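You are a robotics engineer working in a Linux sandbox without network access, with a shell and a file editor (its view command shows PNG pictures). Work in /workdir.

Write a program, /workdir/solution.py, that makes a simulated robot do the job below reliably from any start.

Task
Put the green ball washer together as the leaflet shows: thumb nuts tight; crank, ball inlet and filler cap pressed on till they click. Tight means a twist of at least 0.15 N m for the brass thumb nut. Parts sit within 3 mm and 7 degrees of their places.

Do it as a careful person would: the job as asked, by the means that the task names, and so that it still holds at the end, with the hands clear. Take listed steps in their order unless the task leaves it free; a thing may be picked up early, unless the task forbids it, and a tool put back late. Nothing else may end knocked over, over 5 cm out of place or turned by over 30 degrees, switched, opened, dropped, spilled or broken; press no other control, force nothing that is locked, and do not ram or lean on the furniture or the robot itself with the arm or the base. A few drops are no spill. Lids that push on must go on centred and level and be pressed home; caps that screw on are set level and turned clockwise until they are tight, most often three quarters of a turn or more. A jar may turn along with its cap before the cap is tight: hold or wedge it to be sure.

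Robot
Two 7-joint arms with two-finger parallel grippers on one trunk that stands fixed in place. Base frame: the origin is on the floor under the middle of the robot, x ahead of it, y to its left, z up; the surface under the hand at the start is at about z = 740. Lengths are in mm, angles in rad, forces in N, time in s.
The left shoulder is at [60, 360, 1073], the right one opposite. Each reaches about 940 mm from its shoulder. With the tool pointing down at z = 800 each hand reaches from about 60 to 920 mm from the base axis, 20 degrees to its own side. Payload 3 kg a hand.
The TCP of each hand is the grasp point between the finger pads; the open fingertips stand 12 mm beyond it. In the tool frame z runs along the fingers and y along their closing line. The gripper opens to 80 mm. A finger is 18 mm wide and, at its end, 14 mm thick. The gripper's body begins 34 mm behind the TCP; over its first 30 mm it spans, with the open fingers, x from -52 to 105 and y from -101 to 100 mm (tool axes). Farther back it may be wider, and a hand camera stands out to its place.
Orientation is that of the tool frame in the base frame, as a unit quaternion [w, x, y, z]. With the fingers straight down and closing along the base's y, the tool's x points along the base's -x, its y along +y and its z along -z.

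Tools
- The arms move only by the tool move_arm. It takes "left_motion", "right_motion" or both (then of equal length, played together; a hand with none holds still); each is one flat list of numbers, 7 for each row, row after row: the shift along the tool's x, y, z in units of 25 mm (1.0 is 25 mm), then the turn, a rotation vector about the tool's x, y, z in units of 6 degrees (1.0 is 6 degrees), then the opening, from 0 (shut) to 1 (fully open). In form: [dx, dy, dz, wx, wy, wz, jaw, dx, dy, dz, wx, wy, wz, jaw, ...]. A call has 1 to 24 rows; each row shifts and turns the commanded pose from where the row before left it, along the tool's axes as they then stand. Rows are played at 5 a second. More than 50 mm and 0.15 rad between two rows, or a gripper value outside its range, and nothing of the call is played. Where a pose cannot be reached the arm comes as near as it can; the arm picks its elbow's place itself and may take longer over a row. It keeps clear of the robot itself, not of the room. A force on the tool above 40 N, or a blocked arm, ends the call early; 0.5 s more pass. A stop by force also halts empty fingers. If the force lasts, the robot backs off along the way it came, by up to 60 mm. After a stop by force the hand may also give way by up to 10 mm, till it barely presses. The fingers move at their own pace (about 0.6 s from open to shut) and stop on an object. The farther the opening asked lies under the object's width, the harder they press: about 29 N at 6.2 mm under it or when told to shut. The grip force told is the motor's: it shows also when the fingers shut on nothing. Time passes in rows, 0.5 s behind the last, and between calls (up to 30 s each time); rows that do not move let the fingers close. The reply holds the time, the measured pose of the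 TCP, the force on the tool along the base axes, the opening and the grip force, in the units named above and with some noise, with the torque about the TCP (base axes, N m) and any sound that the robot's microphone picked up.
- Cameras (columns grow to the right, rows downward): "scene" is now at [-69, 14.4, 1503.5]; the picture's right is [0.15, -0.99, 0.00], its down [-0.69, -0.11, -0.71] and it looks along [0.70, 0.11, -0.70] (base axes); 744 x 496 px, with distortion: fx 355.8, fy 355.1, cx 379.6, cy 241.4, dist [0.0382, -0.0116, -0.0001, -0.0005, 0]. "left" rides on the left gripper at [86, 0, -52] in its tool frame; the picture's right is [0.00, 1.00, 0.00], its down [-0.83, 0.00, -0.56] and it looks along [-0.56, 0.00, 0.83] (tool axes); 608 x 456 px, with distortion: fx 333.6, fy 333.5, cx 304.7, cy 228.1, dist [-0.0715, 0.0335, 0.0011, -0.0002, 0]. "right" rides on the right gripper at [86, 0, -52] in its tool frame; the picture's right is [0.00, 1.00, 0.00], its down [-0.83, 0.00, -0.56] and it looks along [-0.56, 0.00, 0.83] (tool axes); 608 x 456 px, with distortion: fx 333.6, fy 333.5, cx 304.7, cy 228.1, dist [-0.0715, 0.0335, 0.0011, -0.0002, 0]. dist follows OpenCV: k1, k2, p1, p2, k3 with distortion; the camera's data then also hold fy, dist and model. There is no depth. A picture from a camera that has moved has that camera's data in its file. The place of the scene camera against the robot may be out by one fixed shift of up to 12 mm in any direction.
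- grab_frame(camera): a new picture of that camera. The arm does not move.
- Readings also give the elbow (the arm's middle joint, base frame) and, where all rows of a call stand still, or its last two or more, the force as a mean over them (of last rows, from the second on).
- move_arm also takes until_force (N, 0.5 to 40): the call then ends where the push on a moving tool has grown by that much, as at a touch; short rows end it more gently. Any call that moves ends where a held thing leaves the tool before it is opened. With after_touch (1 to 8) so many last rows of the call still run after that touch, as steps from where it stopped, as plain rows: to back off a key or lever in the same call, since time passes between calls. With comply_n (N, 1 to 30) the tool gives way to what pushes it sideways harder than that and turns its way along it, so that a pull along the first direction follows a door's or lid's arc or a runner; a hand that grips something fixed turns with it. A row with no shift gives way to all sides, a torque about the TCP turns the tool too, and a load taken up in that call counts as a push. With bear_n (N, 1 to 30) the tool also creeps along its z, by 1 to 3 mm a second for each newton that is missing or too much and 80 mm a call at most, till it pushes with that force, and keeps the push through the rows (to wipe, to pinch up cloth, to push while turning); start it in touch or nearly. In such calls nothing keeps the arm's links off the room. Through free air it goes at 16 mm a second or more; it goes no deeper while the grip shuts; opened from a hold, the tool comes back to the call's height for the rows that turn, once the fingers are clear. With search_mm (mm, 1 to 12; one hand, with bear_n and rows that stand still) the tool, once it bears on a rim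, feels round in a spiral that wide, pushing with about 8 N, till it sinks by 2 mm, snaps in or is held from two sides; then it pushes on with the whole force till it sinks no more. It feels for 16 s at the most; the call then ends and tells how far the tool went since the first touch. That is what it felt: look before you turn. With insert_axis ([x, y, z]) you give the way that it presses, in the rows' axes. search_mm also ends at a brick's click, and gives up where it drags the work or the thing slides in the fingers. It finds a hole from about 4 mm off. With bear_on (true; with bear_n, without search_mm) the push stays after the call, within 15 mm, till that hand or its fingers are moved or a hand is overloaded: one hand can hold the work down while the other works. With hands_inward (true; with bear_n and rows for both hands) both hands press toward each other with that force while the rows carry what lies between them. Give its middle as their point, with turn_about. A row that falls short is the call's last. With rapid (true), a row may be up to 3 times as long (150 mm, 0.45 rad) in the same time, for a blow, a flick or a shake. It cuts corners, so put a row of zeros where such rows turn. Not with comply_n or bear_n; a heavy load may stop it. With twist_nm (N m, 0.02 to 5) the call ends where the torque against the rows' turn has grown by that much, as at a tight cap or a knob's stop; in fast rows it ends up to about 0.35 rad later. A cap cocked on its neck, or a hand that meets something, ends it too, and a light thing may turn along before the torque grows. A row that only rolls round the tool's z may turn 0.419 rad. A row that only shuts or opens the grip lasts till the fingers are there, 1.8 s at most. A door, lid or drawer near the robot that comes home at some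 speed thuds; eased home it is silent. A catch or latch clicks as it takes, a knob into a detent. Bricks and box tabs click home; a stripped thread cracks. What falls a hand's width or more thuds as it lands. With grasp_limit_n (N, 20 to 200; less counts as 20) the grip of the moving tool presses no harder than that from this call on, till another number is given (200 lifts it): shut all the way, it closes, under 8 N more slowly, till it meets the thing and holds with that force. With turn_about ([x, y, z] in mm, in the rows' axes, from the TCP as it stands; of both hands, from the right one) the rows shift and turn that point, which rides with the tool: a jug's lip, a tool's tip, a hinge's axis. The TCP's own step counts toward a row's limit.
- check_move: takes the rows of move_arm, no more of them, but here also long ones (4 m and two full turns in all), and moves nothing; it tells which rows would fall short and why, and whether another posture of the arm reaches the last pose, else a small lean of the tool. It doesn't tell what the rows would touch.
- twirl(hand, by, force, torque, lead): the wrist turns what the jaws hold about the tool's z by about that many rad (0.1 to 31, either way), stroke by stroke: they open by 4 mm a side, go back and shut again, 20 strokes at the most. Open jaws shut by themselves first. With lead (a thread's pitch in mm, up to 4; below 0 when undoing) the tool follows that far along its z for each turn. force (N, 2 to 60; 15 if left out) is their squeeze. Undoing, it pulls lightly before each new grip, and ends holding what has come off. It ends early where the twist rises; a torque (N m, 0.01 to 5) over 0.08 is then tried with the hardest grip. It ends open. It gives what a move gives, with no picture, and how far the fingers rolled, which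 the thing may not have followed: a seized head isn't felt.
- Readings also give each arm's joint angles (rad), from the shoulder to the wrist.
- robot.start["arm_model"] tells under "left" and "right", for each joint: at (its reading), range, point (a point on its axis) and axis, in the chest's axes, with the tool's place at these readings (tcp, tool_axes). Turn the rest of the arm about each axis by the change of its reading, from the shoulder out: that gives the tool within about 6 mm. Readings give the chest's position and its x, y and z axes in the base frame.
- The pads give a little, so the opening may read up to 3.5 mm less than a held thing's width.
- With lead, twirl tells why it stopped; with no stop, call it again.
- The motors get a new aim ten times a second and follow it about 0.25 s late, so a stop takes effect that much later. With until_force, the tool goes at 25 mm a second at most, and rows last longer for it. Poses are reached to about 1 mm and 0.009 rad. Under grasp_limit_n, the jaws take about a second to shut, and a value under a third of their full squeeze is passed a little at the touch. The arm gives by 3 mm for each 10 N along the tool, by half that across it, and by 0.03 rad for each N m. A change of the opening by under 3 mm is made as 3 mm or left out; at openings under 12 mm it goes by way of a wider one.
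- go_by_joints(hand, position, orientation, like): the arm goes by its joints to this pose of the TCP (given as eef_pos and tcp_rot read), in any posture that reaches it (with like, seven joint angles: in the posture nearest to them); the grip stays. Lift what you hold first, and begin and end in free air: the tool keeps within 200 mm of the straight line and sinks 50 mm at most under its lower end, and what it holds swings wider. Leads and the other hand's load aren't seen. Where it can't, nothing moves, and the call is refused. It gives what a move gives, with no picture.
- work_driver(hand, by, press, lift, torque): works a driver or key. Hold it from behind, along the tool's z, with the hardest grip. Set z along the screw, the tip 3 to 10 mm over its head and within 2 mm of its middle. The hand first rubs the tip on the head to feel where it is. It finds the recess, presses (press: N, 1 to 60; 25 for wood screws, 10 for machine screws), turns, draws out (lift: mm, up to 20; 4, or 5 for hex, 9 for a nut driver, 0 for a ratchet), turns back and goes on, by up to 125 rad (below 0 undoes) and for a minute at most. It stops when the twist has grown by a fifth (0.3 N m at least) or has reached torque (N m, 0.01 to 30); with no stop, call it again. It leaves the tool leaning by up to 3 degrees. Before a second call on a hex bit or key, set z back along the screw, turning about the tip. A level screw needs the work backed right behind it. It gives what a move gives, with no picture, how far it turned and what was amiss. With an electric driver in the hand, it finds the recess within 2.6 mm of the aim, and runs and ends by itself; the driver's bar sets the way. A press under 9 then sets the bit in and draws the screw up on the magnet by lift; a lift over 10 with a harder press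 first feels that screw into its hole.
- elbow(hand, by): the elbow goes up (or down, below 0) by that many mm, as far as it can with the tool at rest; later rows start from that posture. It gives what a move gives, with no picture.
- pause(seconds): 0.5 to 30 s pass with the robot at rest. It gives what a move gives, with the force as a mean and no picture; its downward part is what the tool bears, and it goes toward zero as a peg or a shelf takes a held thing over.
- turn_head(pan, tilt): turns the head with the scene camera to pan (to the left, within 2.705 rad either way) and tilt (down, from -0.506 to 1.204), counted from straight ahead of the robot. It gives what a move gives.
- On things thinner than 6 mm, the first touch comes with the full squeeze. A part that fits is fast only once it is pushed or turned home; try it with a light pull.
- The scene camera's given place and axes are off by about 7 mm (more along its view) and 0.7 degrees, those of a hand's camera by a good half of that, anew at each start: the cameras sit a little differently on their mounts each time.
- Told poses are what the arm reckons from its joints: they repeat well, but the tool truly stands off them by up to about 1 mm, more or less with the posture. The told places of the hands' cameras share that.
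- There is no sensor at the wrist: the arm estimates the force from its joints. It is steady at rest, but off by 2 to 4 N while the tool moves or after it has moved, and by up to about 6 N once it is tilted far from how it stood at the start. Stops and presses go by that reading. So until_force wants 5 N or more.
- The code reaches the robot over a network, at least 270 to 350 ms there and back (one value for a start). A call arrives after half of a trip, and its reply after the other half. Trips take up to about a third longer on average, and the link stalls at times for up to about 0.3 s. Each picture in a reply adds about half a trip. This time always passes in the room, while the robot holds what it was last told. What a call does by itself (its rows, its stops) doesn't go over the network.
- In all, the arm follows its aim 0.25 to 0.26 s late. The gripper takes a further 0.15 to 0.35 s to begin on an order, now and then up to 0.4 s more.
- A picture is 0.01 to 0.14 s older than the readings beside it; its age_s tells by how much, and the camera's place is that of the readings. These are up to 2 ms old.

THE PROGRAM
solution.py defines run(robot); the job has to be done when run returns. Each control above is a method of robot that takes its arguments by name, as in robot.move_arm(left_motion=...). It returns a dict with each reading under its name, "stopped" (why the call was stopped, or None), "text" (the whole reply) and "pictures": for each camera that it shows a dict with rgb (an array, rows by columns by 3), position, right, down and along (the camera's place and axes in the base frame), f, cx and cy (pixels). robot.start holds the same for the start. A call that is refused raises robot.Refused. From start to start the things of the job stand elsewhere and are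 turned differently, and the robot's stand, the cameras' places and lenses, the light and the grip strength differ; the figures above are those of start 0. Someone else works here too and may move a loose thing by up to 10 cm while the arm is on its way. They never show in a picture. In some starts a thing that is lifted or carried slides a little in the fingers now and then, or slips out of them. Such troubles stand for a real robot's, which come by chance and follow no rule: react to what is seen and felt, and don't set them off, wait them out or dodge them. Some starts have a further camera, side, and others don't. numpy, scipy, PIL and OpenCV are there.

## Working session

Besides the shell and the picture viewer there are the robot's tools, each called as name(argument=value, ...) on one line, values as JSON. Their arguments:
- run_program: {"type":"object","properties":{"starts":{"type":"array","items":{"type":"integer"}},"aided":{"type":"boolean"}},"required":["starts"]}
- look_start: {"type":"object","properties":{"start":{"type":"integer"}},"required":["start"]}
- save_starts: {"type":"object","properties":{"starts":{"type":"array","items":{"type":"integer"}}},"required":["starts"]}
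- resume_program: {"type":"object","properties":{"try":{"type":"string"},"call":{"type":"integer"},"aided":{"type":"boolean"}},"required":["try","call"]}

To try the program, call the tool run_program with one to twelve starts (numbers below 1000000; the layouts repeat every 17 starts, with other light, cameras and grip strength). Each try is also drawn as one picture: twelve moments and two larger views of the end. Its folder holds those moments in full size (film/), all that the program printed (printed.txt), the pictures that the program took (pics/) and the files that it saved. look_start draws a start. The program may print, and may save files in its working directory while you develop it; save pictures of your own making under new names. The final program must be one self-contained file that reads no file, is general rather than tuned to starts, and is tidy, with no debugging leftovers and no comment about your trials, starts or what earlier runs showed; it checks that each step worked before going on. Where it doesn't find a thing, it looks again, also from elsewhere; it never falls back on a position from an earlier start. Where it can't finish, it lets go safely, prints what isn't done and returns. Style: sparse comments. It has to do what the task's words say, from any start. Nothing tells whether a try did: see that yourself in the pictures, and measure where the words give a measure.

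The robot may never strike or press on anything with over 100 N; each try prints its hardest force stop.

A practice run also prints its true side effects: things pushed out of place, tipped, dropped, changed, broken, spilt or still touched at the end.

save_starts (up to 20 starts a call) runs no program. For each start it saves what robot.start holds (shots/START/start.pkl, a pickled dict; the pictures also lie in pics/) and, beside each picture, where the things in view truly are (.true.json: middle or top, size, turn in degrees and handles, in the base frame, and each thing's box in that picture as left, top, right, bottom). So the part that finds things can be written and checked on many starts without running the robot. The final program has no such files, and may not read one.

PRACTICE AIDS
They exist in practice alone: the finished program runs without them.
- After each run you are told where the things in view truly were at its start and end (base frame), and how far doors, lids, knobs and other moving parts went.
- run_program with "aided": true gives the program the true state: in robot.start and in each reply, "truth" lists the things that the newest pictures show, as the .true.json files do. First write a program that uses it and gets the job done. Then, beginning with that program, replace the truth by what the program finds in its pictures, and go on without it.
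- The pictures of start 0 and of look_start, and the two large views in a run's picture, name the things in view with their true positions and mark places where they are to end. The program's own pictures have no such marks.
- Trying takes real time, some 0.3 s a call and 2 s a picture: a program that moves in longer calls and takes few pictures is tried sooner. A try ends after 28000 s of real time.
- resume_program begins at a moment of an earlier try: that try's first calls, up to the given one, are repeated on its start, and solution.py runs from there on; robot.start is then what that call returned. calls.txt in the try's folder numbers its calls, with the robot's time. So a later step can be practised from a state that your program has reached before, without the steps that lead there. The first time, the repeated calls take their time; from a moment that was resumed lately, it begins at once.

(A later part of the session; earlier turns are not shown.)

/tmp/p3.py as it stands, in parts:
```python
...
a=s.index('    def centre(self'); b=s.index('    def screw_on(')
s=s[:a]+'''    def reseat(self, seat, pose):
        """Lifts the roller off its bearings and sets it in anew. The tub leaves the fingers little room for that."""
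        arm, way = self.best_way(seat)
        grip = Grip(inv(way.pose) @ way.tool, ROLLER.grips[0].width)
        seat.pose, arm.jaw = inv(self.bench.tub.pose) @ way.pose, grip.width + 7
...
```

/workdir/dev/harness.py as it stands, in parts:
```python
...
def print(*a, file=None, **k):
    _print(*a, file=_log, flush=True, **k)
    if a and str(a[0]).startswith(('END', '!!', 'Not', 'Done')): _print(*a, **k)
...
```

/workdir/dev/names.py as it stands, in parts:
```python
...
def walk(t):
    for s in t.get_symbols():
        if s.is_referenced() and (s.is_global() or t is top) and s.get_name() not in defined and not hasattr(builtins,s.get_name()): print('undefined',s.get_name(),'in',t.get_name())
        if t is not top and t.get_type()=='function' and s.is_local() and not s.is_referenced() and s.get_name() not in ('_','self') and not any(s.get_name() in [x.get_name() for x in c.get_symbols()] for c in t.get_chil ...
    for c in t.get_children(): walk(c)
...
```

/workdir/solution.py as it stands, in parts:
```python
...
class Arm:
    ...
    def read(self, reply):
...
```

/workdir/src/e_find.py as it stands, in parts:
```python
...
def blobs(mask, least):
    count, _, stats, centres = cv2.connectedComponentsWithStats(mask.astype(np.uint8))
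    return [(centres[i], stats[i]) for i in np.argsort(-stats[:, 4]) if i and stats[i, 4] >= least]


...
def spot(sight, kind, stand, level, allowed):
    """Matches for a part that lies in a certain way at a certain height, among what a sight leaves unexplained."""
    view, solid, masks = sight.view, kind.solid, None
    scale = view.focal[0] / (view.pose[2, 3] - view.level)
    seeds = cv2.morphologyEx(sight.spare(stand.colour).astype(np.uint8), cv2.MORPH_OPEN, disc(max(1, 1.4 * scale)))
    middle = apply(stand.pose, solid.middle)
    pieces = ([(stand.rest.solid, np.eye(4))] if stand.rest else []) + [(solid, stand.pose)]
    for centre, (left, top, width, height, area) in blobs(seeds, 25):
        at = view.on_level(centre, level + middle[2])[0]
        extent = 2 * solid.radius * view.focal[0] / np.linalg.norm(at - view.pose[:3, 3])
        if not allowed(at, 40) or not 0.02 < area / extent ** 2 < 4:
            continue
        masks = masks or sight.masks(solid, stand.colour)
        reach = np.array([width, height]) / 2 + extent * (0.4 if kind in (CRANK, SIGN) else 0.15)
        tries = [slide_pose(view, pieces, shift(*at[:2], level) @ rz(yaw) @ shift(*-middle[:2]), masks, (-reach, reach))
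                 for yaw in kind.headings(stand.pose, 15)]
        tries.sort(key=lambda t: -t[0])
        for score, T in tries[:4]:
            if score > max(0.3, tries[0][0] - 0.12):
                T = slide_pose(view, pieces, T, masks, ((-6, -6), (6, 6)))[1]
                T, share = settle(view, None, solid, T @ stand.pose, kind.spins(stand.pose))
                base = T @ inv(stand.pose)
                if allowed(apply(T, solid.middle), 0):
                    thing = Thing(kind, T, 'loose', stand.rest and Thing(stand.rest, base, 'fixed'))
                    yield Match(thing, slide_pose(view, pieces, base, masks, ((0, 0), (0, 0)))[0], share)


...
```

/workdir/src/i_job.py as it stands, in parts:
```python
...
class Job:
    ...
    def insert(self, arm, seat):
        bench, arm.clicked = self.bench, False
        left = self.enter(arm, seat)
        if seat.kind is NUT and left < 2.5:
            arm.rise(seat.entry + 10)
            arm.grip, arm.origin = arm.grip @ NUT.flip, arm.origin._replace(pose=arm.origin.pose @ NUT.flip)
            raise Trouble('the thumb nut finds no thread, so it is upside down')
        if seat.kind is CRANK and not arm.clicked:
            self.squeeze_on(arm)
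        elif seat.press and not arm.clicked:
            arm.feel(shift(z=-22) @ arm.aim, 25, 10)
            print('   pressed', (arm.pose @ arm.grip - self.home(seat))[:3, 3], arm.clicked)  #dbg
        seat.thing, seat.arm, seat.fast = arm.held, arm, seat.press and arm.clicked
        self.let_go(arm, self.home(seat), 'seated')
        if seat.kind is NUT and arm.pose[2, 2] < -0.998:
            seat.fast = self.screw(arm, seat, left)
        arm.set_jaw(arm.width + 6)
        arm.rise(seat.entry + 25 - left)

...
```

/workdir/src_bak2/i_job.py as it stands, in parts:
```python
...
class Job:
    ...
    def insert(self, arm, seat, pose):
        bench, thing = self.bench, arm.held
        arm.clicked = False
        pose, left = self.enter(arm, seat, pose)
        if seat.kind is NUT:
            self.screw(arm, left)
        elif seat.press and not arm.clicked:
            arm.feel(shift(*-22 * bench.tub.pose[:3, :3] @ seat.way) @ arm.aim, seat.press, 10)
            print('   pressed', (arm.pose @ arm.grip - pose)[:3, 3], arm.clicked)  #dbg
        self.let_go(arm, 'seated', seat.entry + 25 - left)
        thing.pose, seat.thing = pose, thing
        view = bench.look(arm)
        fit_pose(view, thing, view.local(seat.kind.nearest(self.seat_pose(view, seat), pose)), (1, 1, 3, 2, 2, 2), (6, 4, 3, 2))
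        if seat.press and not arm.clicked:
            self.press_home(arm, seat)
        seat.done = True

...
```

```bash
cd /workdir && sed -n 1640,1960p solution.py
```

```text
        return found

    def missing(self):
        return [kind for kind in PARTS if sum(t.kind is kind for t in self.things) < kind.count]

    def lookouts(self, arm):
        """Where to look for parts on an arm's side: point, distance and heading, the likeliest first."""
        x, y, z = self.tub.pose[:3, 3]
        for ahead, aside, reach, yaw in ((-70, 250, 290, 0), (70, 240, 290, 0), (70, 130, 240, -45), (-110, 130, 240, -30),
                                         (0, 400, 280, 0), (110, 330, 240, 30), (-120, 330, 240, 30), (-150, 0, 240, 0)):
            yield np.array([x + ahead, y + aside * arm.side, z]), reach, yaw * arm.side

    def survey(self, arm, first, last):
        for lookout in list(self.lookouts(arm))[first:last]:
            if self.missing() and self.stand_off(arm, *lookout):
                self.observe(arm)

    def look_anew(self, kind):
        """Takes a fresh look at the loose parts of a kind, which may lie otherwise than was thought."""
        self.upset.add(kind)
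        for thing in self.loose(kind):
            arm, thing.range = self.arms[int(thing.middle[1] < self.tub.pose[1, 3])], np.inf
            arm.jaw = 80
            if self.stand_off(arm, thing.middle, 200):
                self.observe(arm)

    def seek(self, kind):
        """Looks for a part that is not where it was: first close by, then everywhere."""
        near = next((point for lost, point in self.mistakes[::-1] if lost is kind), self.tub.middle)
        arms = sorted(self.arms, key=lambda arm: arm.side * (self.tub.pose[1, 3] - near[1]))
        close = [(arms[0], (np.r_[near[:2], self.level], reach, yaw * arms[0].side))
                 for reach, yaw in ((270, 0), (230, -70), (230, 70))]
        for count, (arm, lookout) in enumerate(close + [(arm, lookout) for arm in arms for lookout in self.lookouts(arm)]):
            if kind not in self.missing():
                break
            if count:
                self.upset.add(kind)
            arm.jaw = 80
            if self.stand_off(arm, *lookout):
                self.observe(arm)


# ---------------------------------------------------------------- planning

REGRIP = 14.0    # what setting a part down on the way costs, in the units of Chain.solve

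# A way to have a hand on a part: its cost, the part's pose at rest, the tool's pose, and whether that is in the seat.
Way = namedtuple('Way', 'cost pose tool seated')
Plan = namedtuple('Plan', 'cost thing arm grip start stop')


def room_for(bench, tool, opening, cloud, drop=0.0):
    """How much higher than a pose the hand must stop to have room, and the gap that is left."""
    hand = bare_hand(round(opening))
    for rise in np.arange(0, drop + 1, 2.0):
        gap = hand.clearance(shift(z=rise) @ tool, cloud, bench.level - 2, 12)
        if gap > 2.2 and (gap > 3.5 or rise > drop - 2):
            return rise, min(gap, *(hand.clearance(shift(z=rise + up) @ tool, cloud, bench.level, 12) for up in (15, 40)))
    return 0.0, 0.0


def leaning(solid, pose, tool):
    """The tool's pose with the part on one edge, so that the tool stands a little straighter and the part still settles right."""
    middle = shift(*apply(pose, solid.middle))
    lean = middle @ turn(rad(9) * unit(np.cross(Z, tool[:3, 2]))) @ inv(middle)
    return shift(z=apply(pose, solid.corners)[:, 2].min() - apply(lean @ pose, solid.corners)[:, 2].min()) @ lean @ tool


def ways_to(bench, kind, pose, cloud, grips, seat=None, putting=False):
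    """For each arm and grip, the cheapest way to have the hand on a part at a pose."""
    cloud = cloud[np.linalg.norm(cloud[:, :2] - pose[:2, 3], axis=1) < 350]
    options = []
    for part in [pose @ T for T in (seat.turns if seat else kind.alike)]:
        for grip in grips:
            tool = part @ grip.pose
            if tool[2, 2] < -0.5 and abs(tool[2, 1]) < 0.2 and (not grip.skewed or part[2, :3] @ grip.up > 0.99):
                options.append((grip, Way(grip.cost / 2, part, tool, seat is not None)))
                if putting and tool[2, 2] > -0.76 and not grip.skewed:
                    options.append((grip, Way(grip.cost / 2 + 3, part, leaning(kind.solid, part, tool), False)))
    ways, rooms = {}, {}
    arms = bench.arms[1:] if seat and kind is CRANK else bench.arms
    for arm in arms if options else ():
        q, costs = arm.chain.solve([shift(z=up) @ way.tool for _, way in options for up in (0, 90)])
        q, costs = q.reshape(-1, 2, 7), costs.reshape(-1, 2).max(1)
        for k in np.argsort(costs):
            grip, way = options[k]
            known = ways[arm, grip].cost if (arm, grip) in ways else np.inf
            costs[k] += 5 * sum(distance(T, way.tool) < 20 and angle(T, way.tool) < 25 for T in bench.blind)
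            if way.cost + costs[k] < known:
                if k not in rooms:
                    rooms[k] = room_for(bench, way.tool, grip.width + (6 if seat else 12), cloud, seat.drop if seat else 0)
                rise, gap = rooms[k]
                cost = way.cost + costs[k] + 0.4 * rise + 0.5 * max(0, 8 - gap) + bench.shunned[arm, grip]
                if gap > 2 and cost < known:
                    wrist = arm.chain.clearance(q[k], cloud - rise * Z)
                    cost += 0.4 * max(0, 28 - wrist)
                    if wrist > 10 and cost < known:
                        ways[arm, grip] = way._replace(cost=cost)
    return ways


def open_places(bench, cloud, toward, room):
    """Places among the parts, where there is surely table, with room from a cloud; the most open and handy first."""
    ground = np.array(bench.ground)
    grid = np.stack(np.meshgrid(*(np.arange(a, b, 20) for a, b in zip(ground.min(0), ground.max(0)))), -1).reshape(-1, 2)
    grid = grid[Delaunay(ground).find_simplex(grid) >= 0]
    low, high = (cKDTree(points[:, :2]).query(grid)[0] for points in (cloud, cloud[cloud[:, 2] > bench.level + 45]))
    merit = np.minimum(low, 70) + np.minimum(high, 110) - 0.25 * np.linalg.norm(grid - toward[:2], axis=1) - 0.2 * grid[:, 0]
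    return [np.r_[grid[k], bench.level] for k in np.argsort(-merit) if low[k] > room]


def free_spots(bench, thing, cloud, toward, count=5):
    spots = []
    for place in open_places(bench, cloud, toward, min(thing.kind.solid.radius, 35) + 18):
        if len(spots) < count and bench.on_table(place, -30) and all(np.linalg.norm(place[:2] - other) > 70 for other in spots):
            spots.append(place[:2])
    return spots


def stopovers(bench, thing, toward, stands):
    """Poses in which a part could be set down on the way."""
    kind, cloud = thing.kind, bench.cloud(thing)
    if bench.place is not None:
        cloud = np.r_[cloud, apply(bench.place, TUB.solid.cloud)]
    others = cKDTree(cloud)
    poses = [shift(x, y, bench.level) @ rz(yaw) @ shift(*-apply(stand.pose, kind.solid.middle)[:2]) @ stand.pose
             for x, y in free_spots(bench, thing, cloud, toward)
             for stand in stands if stand.rest is None for yaw in kind.headings(stand.pose, 45)]
    return [pose for pose in poses if others.query(apply(pose, kind.solid.cloud[::4]))[0].min() > 18]


def cheapest(thing, here, onward):
    plans = [Plan(way.cost + onward[key].cost, thing, *key, way, onward[key]) for key, way in here.items() if key in onward]
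    return min(plans, key=lambda plan: plan.cost, default=Plan(np.inf, *[None] * 5))


def by_stopovers(bench, thing, there, toward, thorough):
    """The first carry of the cheapest way to a seat on which a part is set down and taken anew."""
    kind, cloud, onward = thing.kind, bench.cloud(thing), dict(there)
    here = ways_to(bench, kind, thing.pose, cloud, [*kind.grips, *kind.spare, *kind.skewed])
    grips = [grip for _, grip in [*there, *sorted(here, key=lambda key: here[key].cost)[:40]]]
    grips = list(dict.fromkeys(grips + [grip for grip in [*kind.grips, *kind.spare] if thorough]))
    poses = stopovers(bench, thing, toward, kind.stands if thorough else kind.stands[:1]) if here else []
    stops = [ways_to(bench, kind, pose, cloud, grips, putting=True) for pose in poses]
    for ways in stops * 3:
        flat = {key: way for key, way in ways.items() if np.allclose(way.tool, way.pose @ key[1].pose)}
        rest = REGRIP + cheapest(thing, flat, onward).cost
        for key, way in ways.items():
            if way.cost + rest < (onward[key].cost if key in onward else np.inf):
                onward[key] = way._replace(cost=way.cost + rest)
    return cheapest(thing, here, onward)


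def plan_for(bench, seat):
    """The next carry on the best way from the table to a seat, or None."""
    kind, goal = seat.kind, bench.tub.pose @ seat.pose
    strays = [thing for thing in bench.loose(kind) if thing is seat.thing or bench.on_lid(thing.middle, 0)]
    things = strays or bench.loose(kind)
    there = ways_to(bench, kind, goal, bench.cloud(*strays), kind.grips, seat)
    plans = [cheapest(thing, ways_to(bench, kind, thing.pose, bench.cloud(thing), kind.grips), there) for thing in things]
    for thorough, enough in ((False, 2 * REGRIP), (True, 1000)):
        if min(plan.cost for plan in plans) > enough:
            plans += [by_stopovers(bench, thing, there, goal[:3, 3], thorough) for thing in things]
    plan = min(plans, key=lambda plan: plan.cost)
    return plan if plan.thing else None


def passes(points, step, others):
    """Whether points can be slid by a step without meeting the others."""
    gaps = [others.query(points + part * step, distance_upper_bound=10)[0].min() for part in np.linspace(0, 1, 12)]
    return min(gaps[1:]) > min(6, gaps[0] - 1)


def way_out(bench, thing):
    """For a part that no hand can grip: an arm, the pose of its shut fingers on the part, and the step to drag it by."""
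    cloud, body = bench.cloud(thing), apply(thing.pose, thing.kind.solid.cloud)
    top, others = body[body[:, 2] > body[:, 2].max() - 1].mean(0), cKDTree(cloud)
    tips = np.array(list(product((-9.5, 9.5), (-12, 12), [12])))
    turns = [rz(yaw) @ rx(roll) @ ry(tilt) @ DOWN for yaw in range(0, 360, 20) for roll in spread(36, 12) for tilt in spread(60, 12)]
    tools = [placed(T, top - np.average(p, 0, np.exp(p[:, 2].min() - p[:, 2]))) for T in turns for p in [apply(T, tips)]]
    tools = [tool for tool in tools if tool[2, 2] < -0.5 and room_for(bench, tool, 0, cloud)[1] > 2]
    ways = [(cost + 10 * tool[2, 2], arm, tool, q) for arm in bench.arms if tools
            for tool, q, cost in zip(tools, *arm.chain.solve(tools)) if cost < np.inf and arm.chain.clearance(q, cloud) > 12]
    ways.sort(key=lambda way: way[0])
    for place in open_places(bench, cloud, top, 15):
        step = (place - top) * (1, 1, 0)
        if 30 < np.linalg.norm(step) < 160 and passes(body, step, others):
            for _, arm, tool, start in ways[:30]:
                path = [shift(*part * step) @ tool for part in np.linspace(1, 0, 8, endpoint=False)]
                if all(room_for(bench, T, 0, cloud)[1] > 2 for T in path):
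                    q, costs = arm.chain.solve(path + [shift(z=70) @ tool])
                    if costs.max() < np.inf and np.abs(q - start).max() < 1.2 and arm.chain.clearance(q, cloud) > 12:
                        return arm, tool, step
    return None


def slides_freely(bench, place):
    """Whether the washer can be dragged to a place without meeting anything or leaving the table."""
    points = np.concatenate([apply(t.pose, t.kind.solid.cloud) for t in bench.assembly()])
    others, step = cKDTree(bench.cloud(*bench.assembly())), (place - bench.tub.pose)[:3, 3]
    return passes(points, step, others) and place[0, 3] > np.min(bench.ground, 0)[0] + 55


def better_place(bench, seat):
    """A place for the washer from which it does not bar the way to a part, or None."""
    if bench.place is None:
        bench.place = bench.tub.pose
    for ahead in (-45, -95, 45):
        place = bench.place @ shift(ahead)
        if distance(place, bench.tub.pose) > 15 and slides_freely(bench, place):
            step = shift(*(place - bench.tub.pose)[:3, 3])
            bench.move_washer(step)
            plan = plan_for(bench, seat)
            bench.move_washer(inv(step))
            if plan:
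                return place
    return None


def swing_of(bench, arm, tool, nut):
    """How far, either way from now, the hand can go round a nut, given the tool's pose for each angle."""
    turns = spread(240, 10)
    poses = [tool(turned) for turned in turns]
    q, cost = arm.chain.solve(poses)
    cloud, ends = bench.cloud(nut), []
    for step in (1, -1):
        k = len(turns) // 2
        while (0 <= k + step < len(turns) and np.isfinite(cost[k + step]) and np.abs(q[k + step] - q[k]).max() < 0.4
               and bare_hand(30).clearance(poses[k + step], cloud, bench.level) > 1.5
               and arm.chain.clearance(q[k + step], cloud) > 18):
            k += step
        ends.append(turns[k])
    extra = max(0, ends[0] - ends[1] - 240) / 2
    return max(0, ends[0] - extra), min(0, ends[1] + extra)


# ---------------------------------------------------------------- handling parts

class Job:
    def __init__(self, robot):
        self.bench = Bench(robot)
        self.seats = leaflet_order()

    def prepare(self):
        bench = self.bench
        bench.find_fixtures()
        for arm in bench.arms[::-1]:
            bench.calibrate(arm)
            bench.survey(arm, 0, 2)
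        for arm in bench.arms:
            bench.survey(arm, 2, None)

    def home(self, seat, out=0.0):
        return self.bench.tub.pose @ shift(*out * seat.way) @ seat.pose

    # ------------------------------------------------------------ taking and leaving

    def fetch(self, plan):
        """Looks closely at a plan's part and picks it up. Tells whether it was still there."""
        bench, arm, grip, kind = self.bench, plan.arm, plan.grip, plan.thing.kind
        hover = shift(z=max(45, bench.level + CLEAR + 16 - plan.start.tool[2, 3])) @ plan.start.tool
        arm.jaw = min(80, grip.width + 12)
        bench.travel(arm, hover)
        expected, seen = plan.thing.middle, bench.observe(arm)
        if plan.thing in bench.things and plan.thing not in seen:
            raise Trouble(f'the {kind.name} is hidden from the hand')
        thing = next((t for t in seen if t.kind is kind and np.linalg.norm(t.middle - expected) < 10), None)
        pose = thing and kind.nearest(thing.pose, plan.start.pose)
        if thing is None or angle(pose, plan.start.pose) > 12:
            bench.blind.append(plan.start.tool)
            return False
        tool = pose @ grip.pose
        cloud = bench.cloud(thing)
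        if room_for(bench, tool, arm.jaw, cloud)[1] < 1.5 or not arm.wrist_passes(cloud, (hover - tool)[2, 3]):
            raise Trouble(f'there is no room to take the {kind.name}')
        arm.move(placed(tool, (*tool[:2, 3], arm.aim[2, 3])), 30)
        self.grasp(arm, grip, thing, pose, hover, plan.stop.seated)
        return True

    def grasp(self, arm, grip, thing, pose, hover, exact):
        """Goes down on a part from above it and lifts it; if exact, measures how it sits in the fingers."""
        bench, kind, tool, wide = self.bench, thing.kind, pose @ grip.pose, arm.jaw
        low = apply(tool, arm.hand.corners)[:, 2].min() < bench.level + 1.6
        if arm.feel(shift(z=3 * low) @ tool, 10) > 3:
            arm.move(hover, 40)
            raise Trouble(f'the hand met something at the {kind.name}')
        if low:
            arm.feel(shift(z=-2) @ tool, 6, 5)
        arm.set_jaw(0)
        if not (8 if grip.skewed else grip.width - 5) < arm.opening < grip.width + 3:
            arm.set_jaw(wide)
            arm.move(hover, 40)
            raise Trouble(f'the fingers missed the {kind.name}')
        held = inv(arm.pose) @ pose
        arm.held, arm.grip, thing.state = thing, between(held, placed(inv(grip.pose), held[:3, 3]), 0.5), 'held'
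        arm.grip[1, 3] = inv(grip.pose)[1, 3]
        arm.width, arm.least = grip.width, 2 if grip.skewed else 0.7 * grip.width - 1
        arm.origin, arm.first_look = Way(0, pose, arm.aim, False), None
        if exact:
            self.check_grip(arm, bench.look(arm))
        arm.rise(hover[2, 3] + 25 - arm.aim[2, 3])
        if exact:
            self.check_grip(arm, bench.look(arm))

    def check_grip(self, arm, view):
        """Measures how the held part sits in the fingers. Its height in them is known, unless it has slid."""
        thing, solid, tool = arm.held, arm.held.kind.solid, inv(arm.mount)
        up, was = inv(view.pose)[:3, 2], tool @ arm.grip
        about = pose_of(apply(was, solid.middle), np.c_[np.cross(tool[:3, 1], up), tool[:3, 1], up])

        def fit(move, slack):
            T, share = fit_pose(view, thing, about @ move @ inv(about) @ was, slack, (7, 5, 3, 2, 2), about @ move)
            return share + likeness(view, thing, solid, T), T

        # The heavy roller sags in the fingers, and a plate that is held by its edges is not squared up by them.
        sag, skew = 1.5 if thing.kind is ROLLER else 0.03, 2 if thing.kind in (PAD, SIGN) else 0.3
        score, T = fit(UPRIGHT, (1.5, 0.3, sag, 0.3, 0.5, skew))
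        for ahead in () if arm.first_look or score > 1.5 else (-3, 3, -6, 6):
            other = fit(shift(ahead), (1.5, 0.3, sag, 0.3, 0.5, skew))
            if other[0] > score + 0.1:
                score, T = other
```

```bash
cd /workdir && python3 - <<'E'
import ast,re,collections
src=open('solution.py').read()
t=ast.parse(src)
defs=set()
for n in ast.walk(t):
    if isinstance(n,(ast.FunctionDef,ast.ClassDef)): defs.add(n.name)
    if isinstance(n,ast.Name) and isinstance(n.ctx,ast.Store): defs.add(n.id)
    if isinstance(n,ast.Attribute) and isinstance(n.ctx,ast.Store): defs.add(n.attr)
    if isinstance(n,ast.arg): defs.add(n.arg)
    if isinstance(n,ast.alias): defs.add(n.asname or n.name)
loads=collections.Counter()
for n in ast.walk(t):
    if isinstance(n,ast.Name) and isinstance(n.ctx,ast.Load): loads[n.id]+=1
    if isinstance(n,ast.Attribute) and isinstance(n.ctx,ast.Load): loads[n.attr]+=1
print('never read:',sorted(d for d in defs if not loads[d]))
import builtins
names={n.id for n in ast.walk(t) if isinstance(n,ast.Name) and isinstance(n.ctx,ast.Load)}
print('undefined:',sorted(n for n in names if n not in defs and not hasattr(builtins,n) and n not in ('trouble','stuck','refusal')))
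# per function unused locals
for f in ast.walk(t):
    if isinstance(f,ast.FunctionDef):
        st={n.id for n in ast.walk(f) if isinstance(n,ast.Name) and isinstance(n.ctx,ast.Store)}|{a.arg for a in f.args.args}
        ld={n.id for n in ast.walk(f) if isinstance(n,ast.Name) and isinstance(n.ctx,ast.Load)}
        u=st-ld-{'_','self'}
        if u: print(f.name,u)
print('triple blank at',[src[:m.start()].count('\n')+1 for m in re.finditer(r'\n\n\n\n',src)])
print('longest',max(map(len,src.splitlines())))
E
grep -n "\.force\b" solution.py src/*.py dev/*.py | head; grep -n "print(" solution.py; cat dev/build.py
```

```text
never read: ['_', '__init__', 'run']
undefined: []
blobs {'count'}
spot {'top', 'left'}
insert {'bench'}
triple blank at [385]
longest 140
solution.py:1187:        self.force = np.array(reply[self.name + '_wrist_force'])
src/f_arm.py:116:        self.force = np.array(reply[self.name + '_wrist_force'])
dev/solution_034.py:1127:        self.force = np.array(reply[self.name + '_wrist_force'])
dev/x2.py:9:    print('PROBE table', arm.pose[2, 3] - b.level, arm.force)
dev/x2.py:28:        print('PROBE', (x, y), 'yaw', yaw, 'limit', -28 - d, 'stud in tool', p.round(1), 'touch' if left > 1.5 else 'free', arm.force, arm.moment)
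dev/x5.py:13:        print(f'{tag:10s} ask {tot} got {(arm.pose-before)[:3,3]} vs chain {(arm.pose-cmd)[:3,3]} rot {np.degrees(rotvec(arm.pose@inv(cmd)))} F {arm.force}')
dev/x5.py:15:        before=arm.pose.copy(); arm.read(spy.pause(seconds=1)); print(f'pause      got {(arm.pose-before)[:3,3]} F {arm.force}')
dev/x8.py:10:            arm.play([tool(yaw-7.5),tool(yaw-15)],True); print('   Mz',arm.moment[2],'Fz',arm.force[2], arm.opening)
2368:            print(f'Trouble: {trouble}.')
2377:        print(f'Stopped: {stuck}.')
2382:        print('Not fitted: ' + ', '.join(undone) + '.')
2384:        print('In place, but not felt tight or heard to click: ' + ', '.join(unsure) + '.')
2386:        print('Done: the ball washer is put together.')
"""build.py [final] | [extra.py ...] [state.pkl]"""
import sys,glob,base64
src='\n\n'.join(open(f).read().strip('\n')+'\n' for f in sorted(glob.glob('/workdir/src/*.py')))
if sys.argv[1:]==['final']: src='\n'.join(l for l in src.split('\n') if not l.endswith('#dbg'))
else:
    src+='\n\n'+open('/workdir/dev/harness.py').read()
    for a in sys.argv[1:]:
        src+='\n\n'+(f"STATE = globals().get('STATE', []) + [{base64.b64encode(open(a,'rb').read())!r}]\n" if a.endswith('.pkl') else open(a).read())
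open('/workdir/solution.py','w').write(src); compile(src,'solution.py','exec'); print(len(src.split('\n')),'lines')
```

```bash
cd /workdir && cp -r src src_bak12 && python3 - <<'E'
import re
def sub(f,a,b):
    s=open(f).read(); assert s.count(a)==1,(f,a,s.count(a)); open(f,'w').write(s.replace(a,b))
sub('src/f_arm.py',"self.force = np.array(reply[self.name + '_wrist_force'])\n","self.force = np.array(reply[self.name + '_wrist_force'])  #dbg\n")
sub('src/e_find.py',"count, _, stats, centres = cv2.connectedComponentsWithStats","_, _, stats, centres = cv2.connectedComponentsWithStats")
sub('src/e_find.py',"for centre, (left, top, width, height, area) in blobs","for centre, (_, _, width, height, area) in blobs")
sub('src/i_job.py',"        bench, arm.clicked = self.bench, False\n","        arm.clicked = False\n")
s=open('src/b_models.py').read(); print(len(re.findall(r'\n\n\n\n',s))); open('src/b_models.py','w').write(re.sub(r'\n{4,}','\n\n\n',s))
E
python3 dev/build.py final && python3 - <<'E'
import re
s=open('/workdir/solution.py').read()
print([s[:m.start()].count('\n')+1 for m in re.finditer(r'\n\n\n\n',s)], 'dbg' in s)
E
grep -n "#" solution.py | grep -v "^[0-9]*:# ---" | cut -c1-200; sed -n 1958,1975p solution.py; OMP_NUM_THREADS=1 python3 -c "import time;t=time.time();import solution;print('import',time.time()-t)"; rm -rf __pycache__; cp solution.py dev/solution_final1.py
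```

```text
1
2384 lines
[] False
595:    # Edges that lie this close merge: the picture's edge may be anywhere between them.
648:# A way to lie on the table: the part's pose, the colour it is then sought by, and what it rests in.
842:SUITS = np.eye(SLATE + 1, dtype=np.float32)    # how well a colour of a model goes with each colour class
845:# A thing as it may be in a picture, how well its colours suit, and the share of its edges found.
1276:CLEAR = 85.0    # above this height no loose part stands in the way
1289:        self.place = None    # where the washer belongs, while it is moved aside
1318:    # ------------------------------------------------------------ moving
1405:    # ------------------------------------------------------------ looking
1497:        # The camera's told place is off the tool's by a fixed shift in the room, besides its mount.
1681:REGRIP = 14.0    # what setting a part down on the way costs, in the units of Chain.solve
1683:# A way to have a hand on a part: its cost, the part's pose at rest, the tool's pose, and whether that is in the seat.
1892:    # ------------------------------------------------------------ taking and leaving
1951:        # The heavy roller sags in the fingers, and a plate that is held by its edges is not squared up by them.
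2052:    # ------------------------------------------------------------ fitting
2275:    # ------------------------------------------------------------ the whole job
2307:            # The lid in the hand hides the tub, which is therefore looked at before.
2320:        # A part that sat wrongly and was then missed from above is looked for in its seat again.
        arm.first_look = arm.first_look or score
        moved = np.linalg.norm(apply(T, solid.middle) - about[:3, 3])
        if score < arm.first_look - 0.15 or score != arm.first_look and moved > 0.8:
            slid = [fit(shift(z=-slide) @ ry(swing), (0.3, 0.3, 2, 0.3, 3, 0.3)) for slide in range(0, 19, 3) for swing in (0, -8, 8)]
            score, T = max([(score, T), *slid], key=lambda f: f[0])
            if score < 0.7 * arm.first_look or angle(T, was) > 10:
                raise Trouble(f'the {thing.kind.name} has shifted in the fingers')
        arm.grip = arm.mount @ T
        view.blockers[-1] = (thing, solid, T)

    def let_go(self, arm, pose, state):
        thing, arm.held = arm.held, None
        if thing.rest and pose is not arm.origin.pose:
            self.bench.leave_rest(thing)
        thing.pose, thing.state, thing.range = pose, state, np.inf

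    def set_down(self, arm, way):
        bench, kind = self.bench, arm.held.kind
import 0.8930294513702393
```

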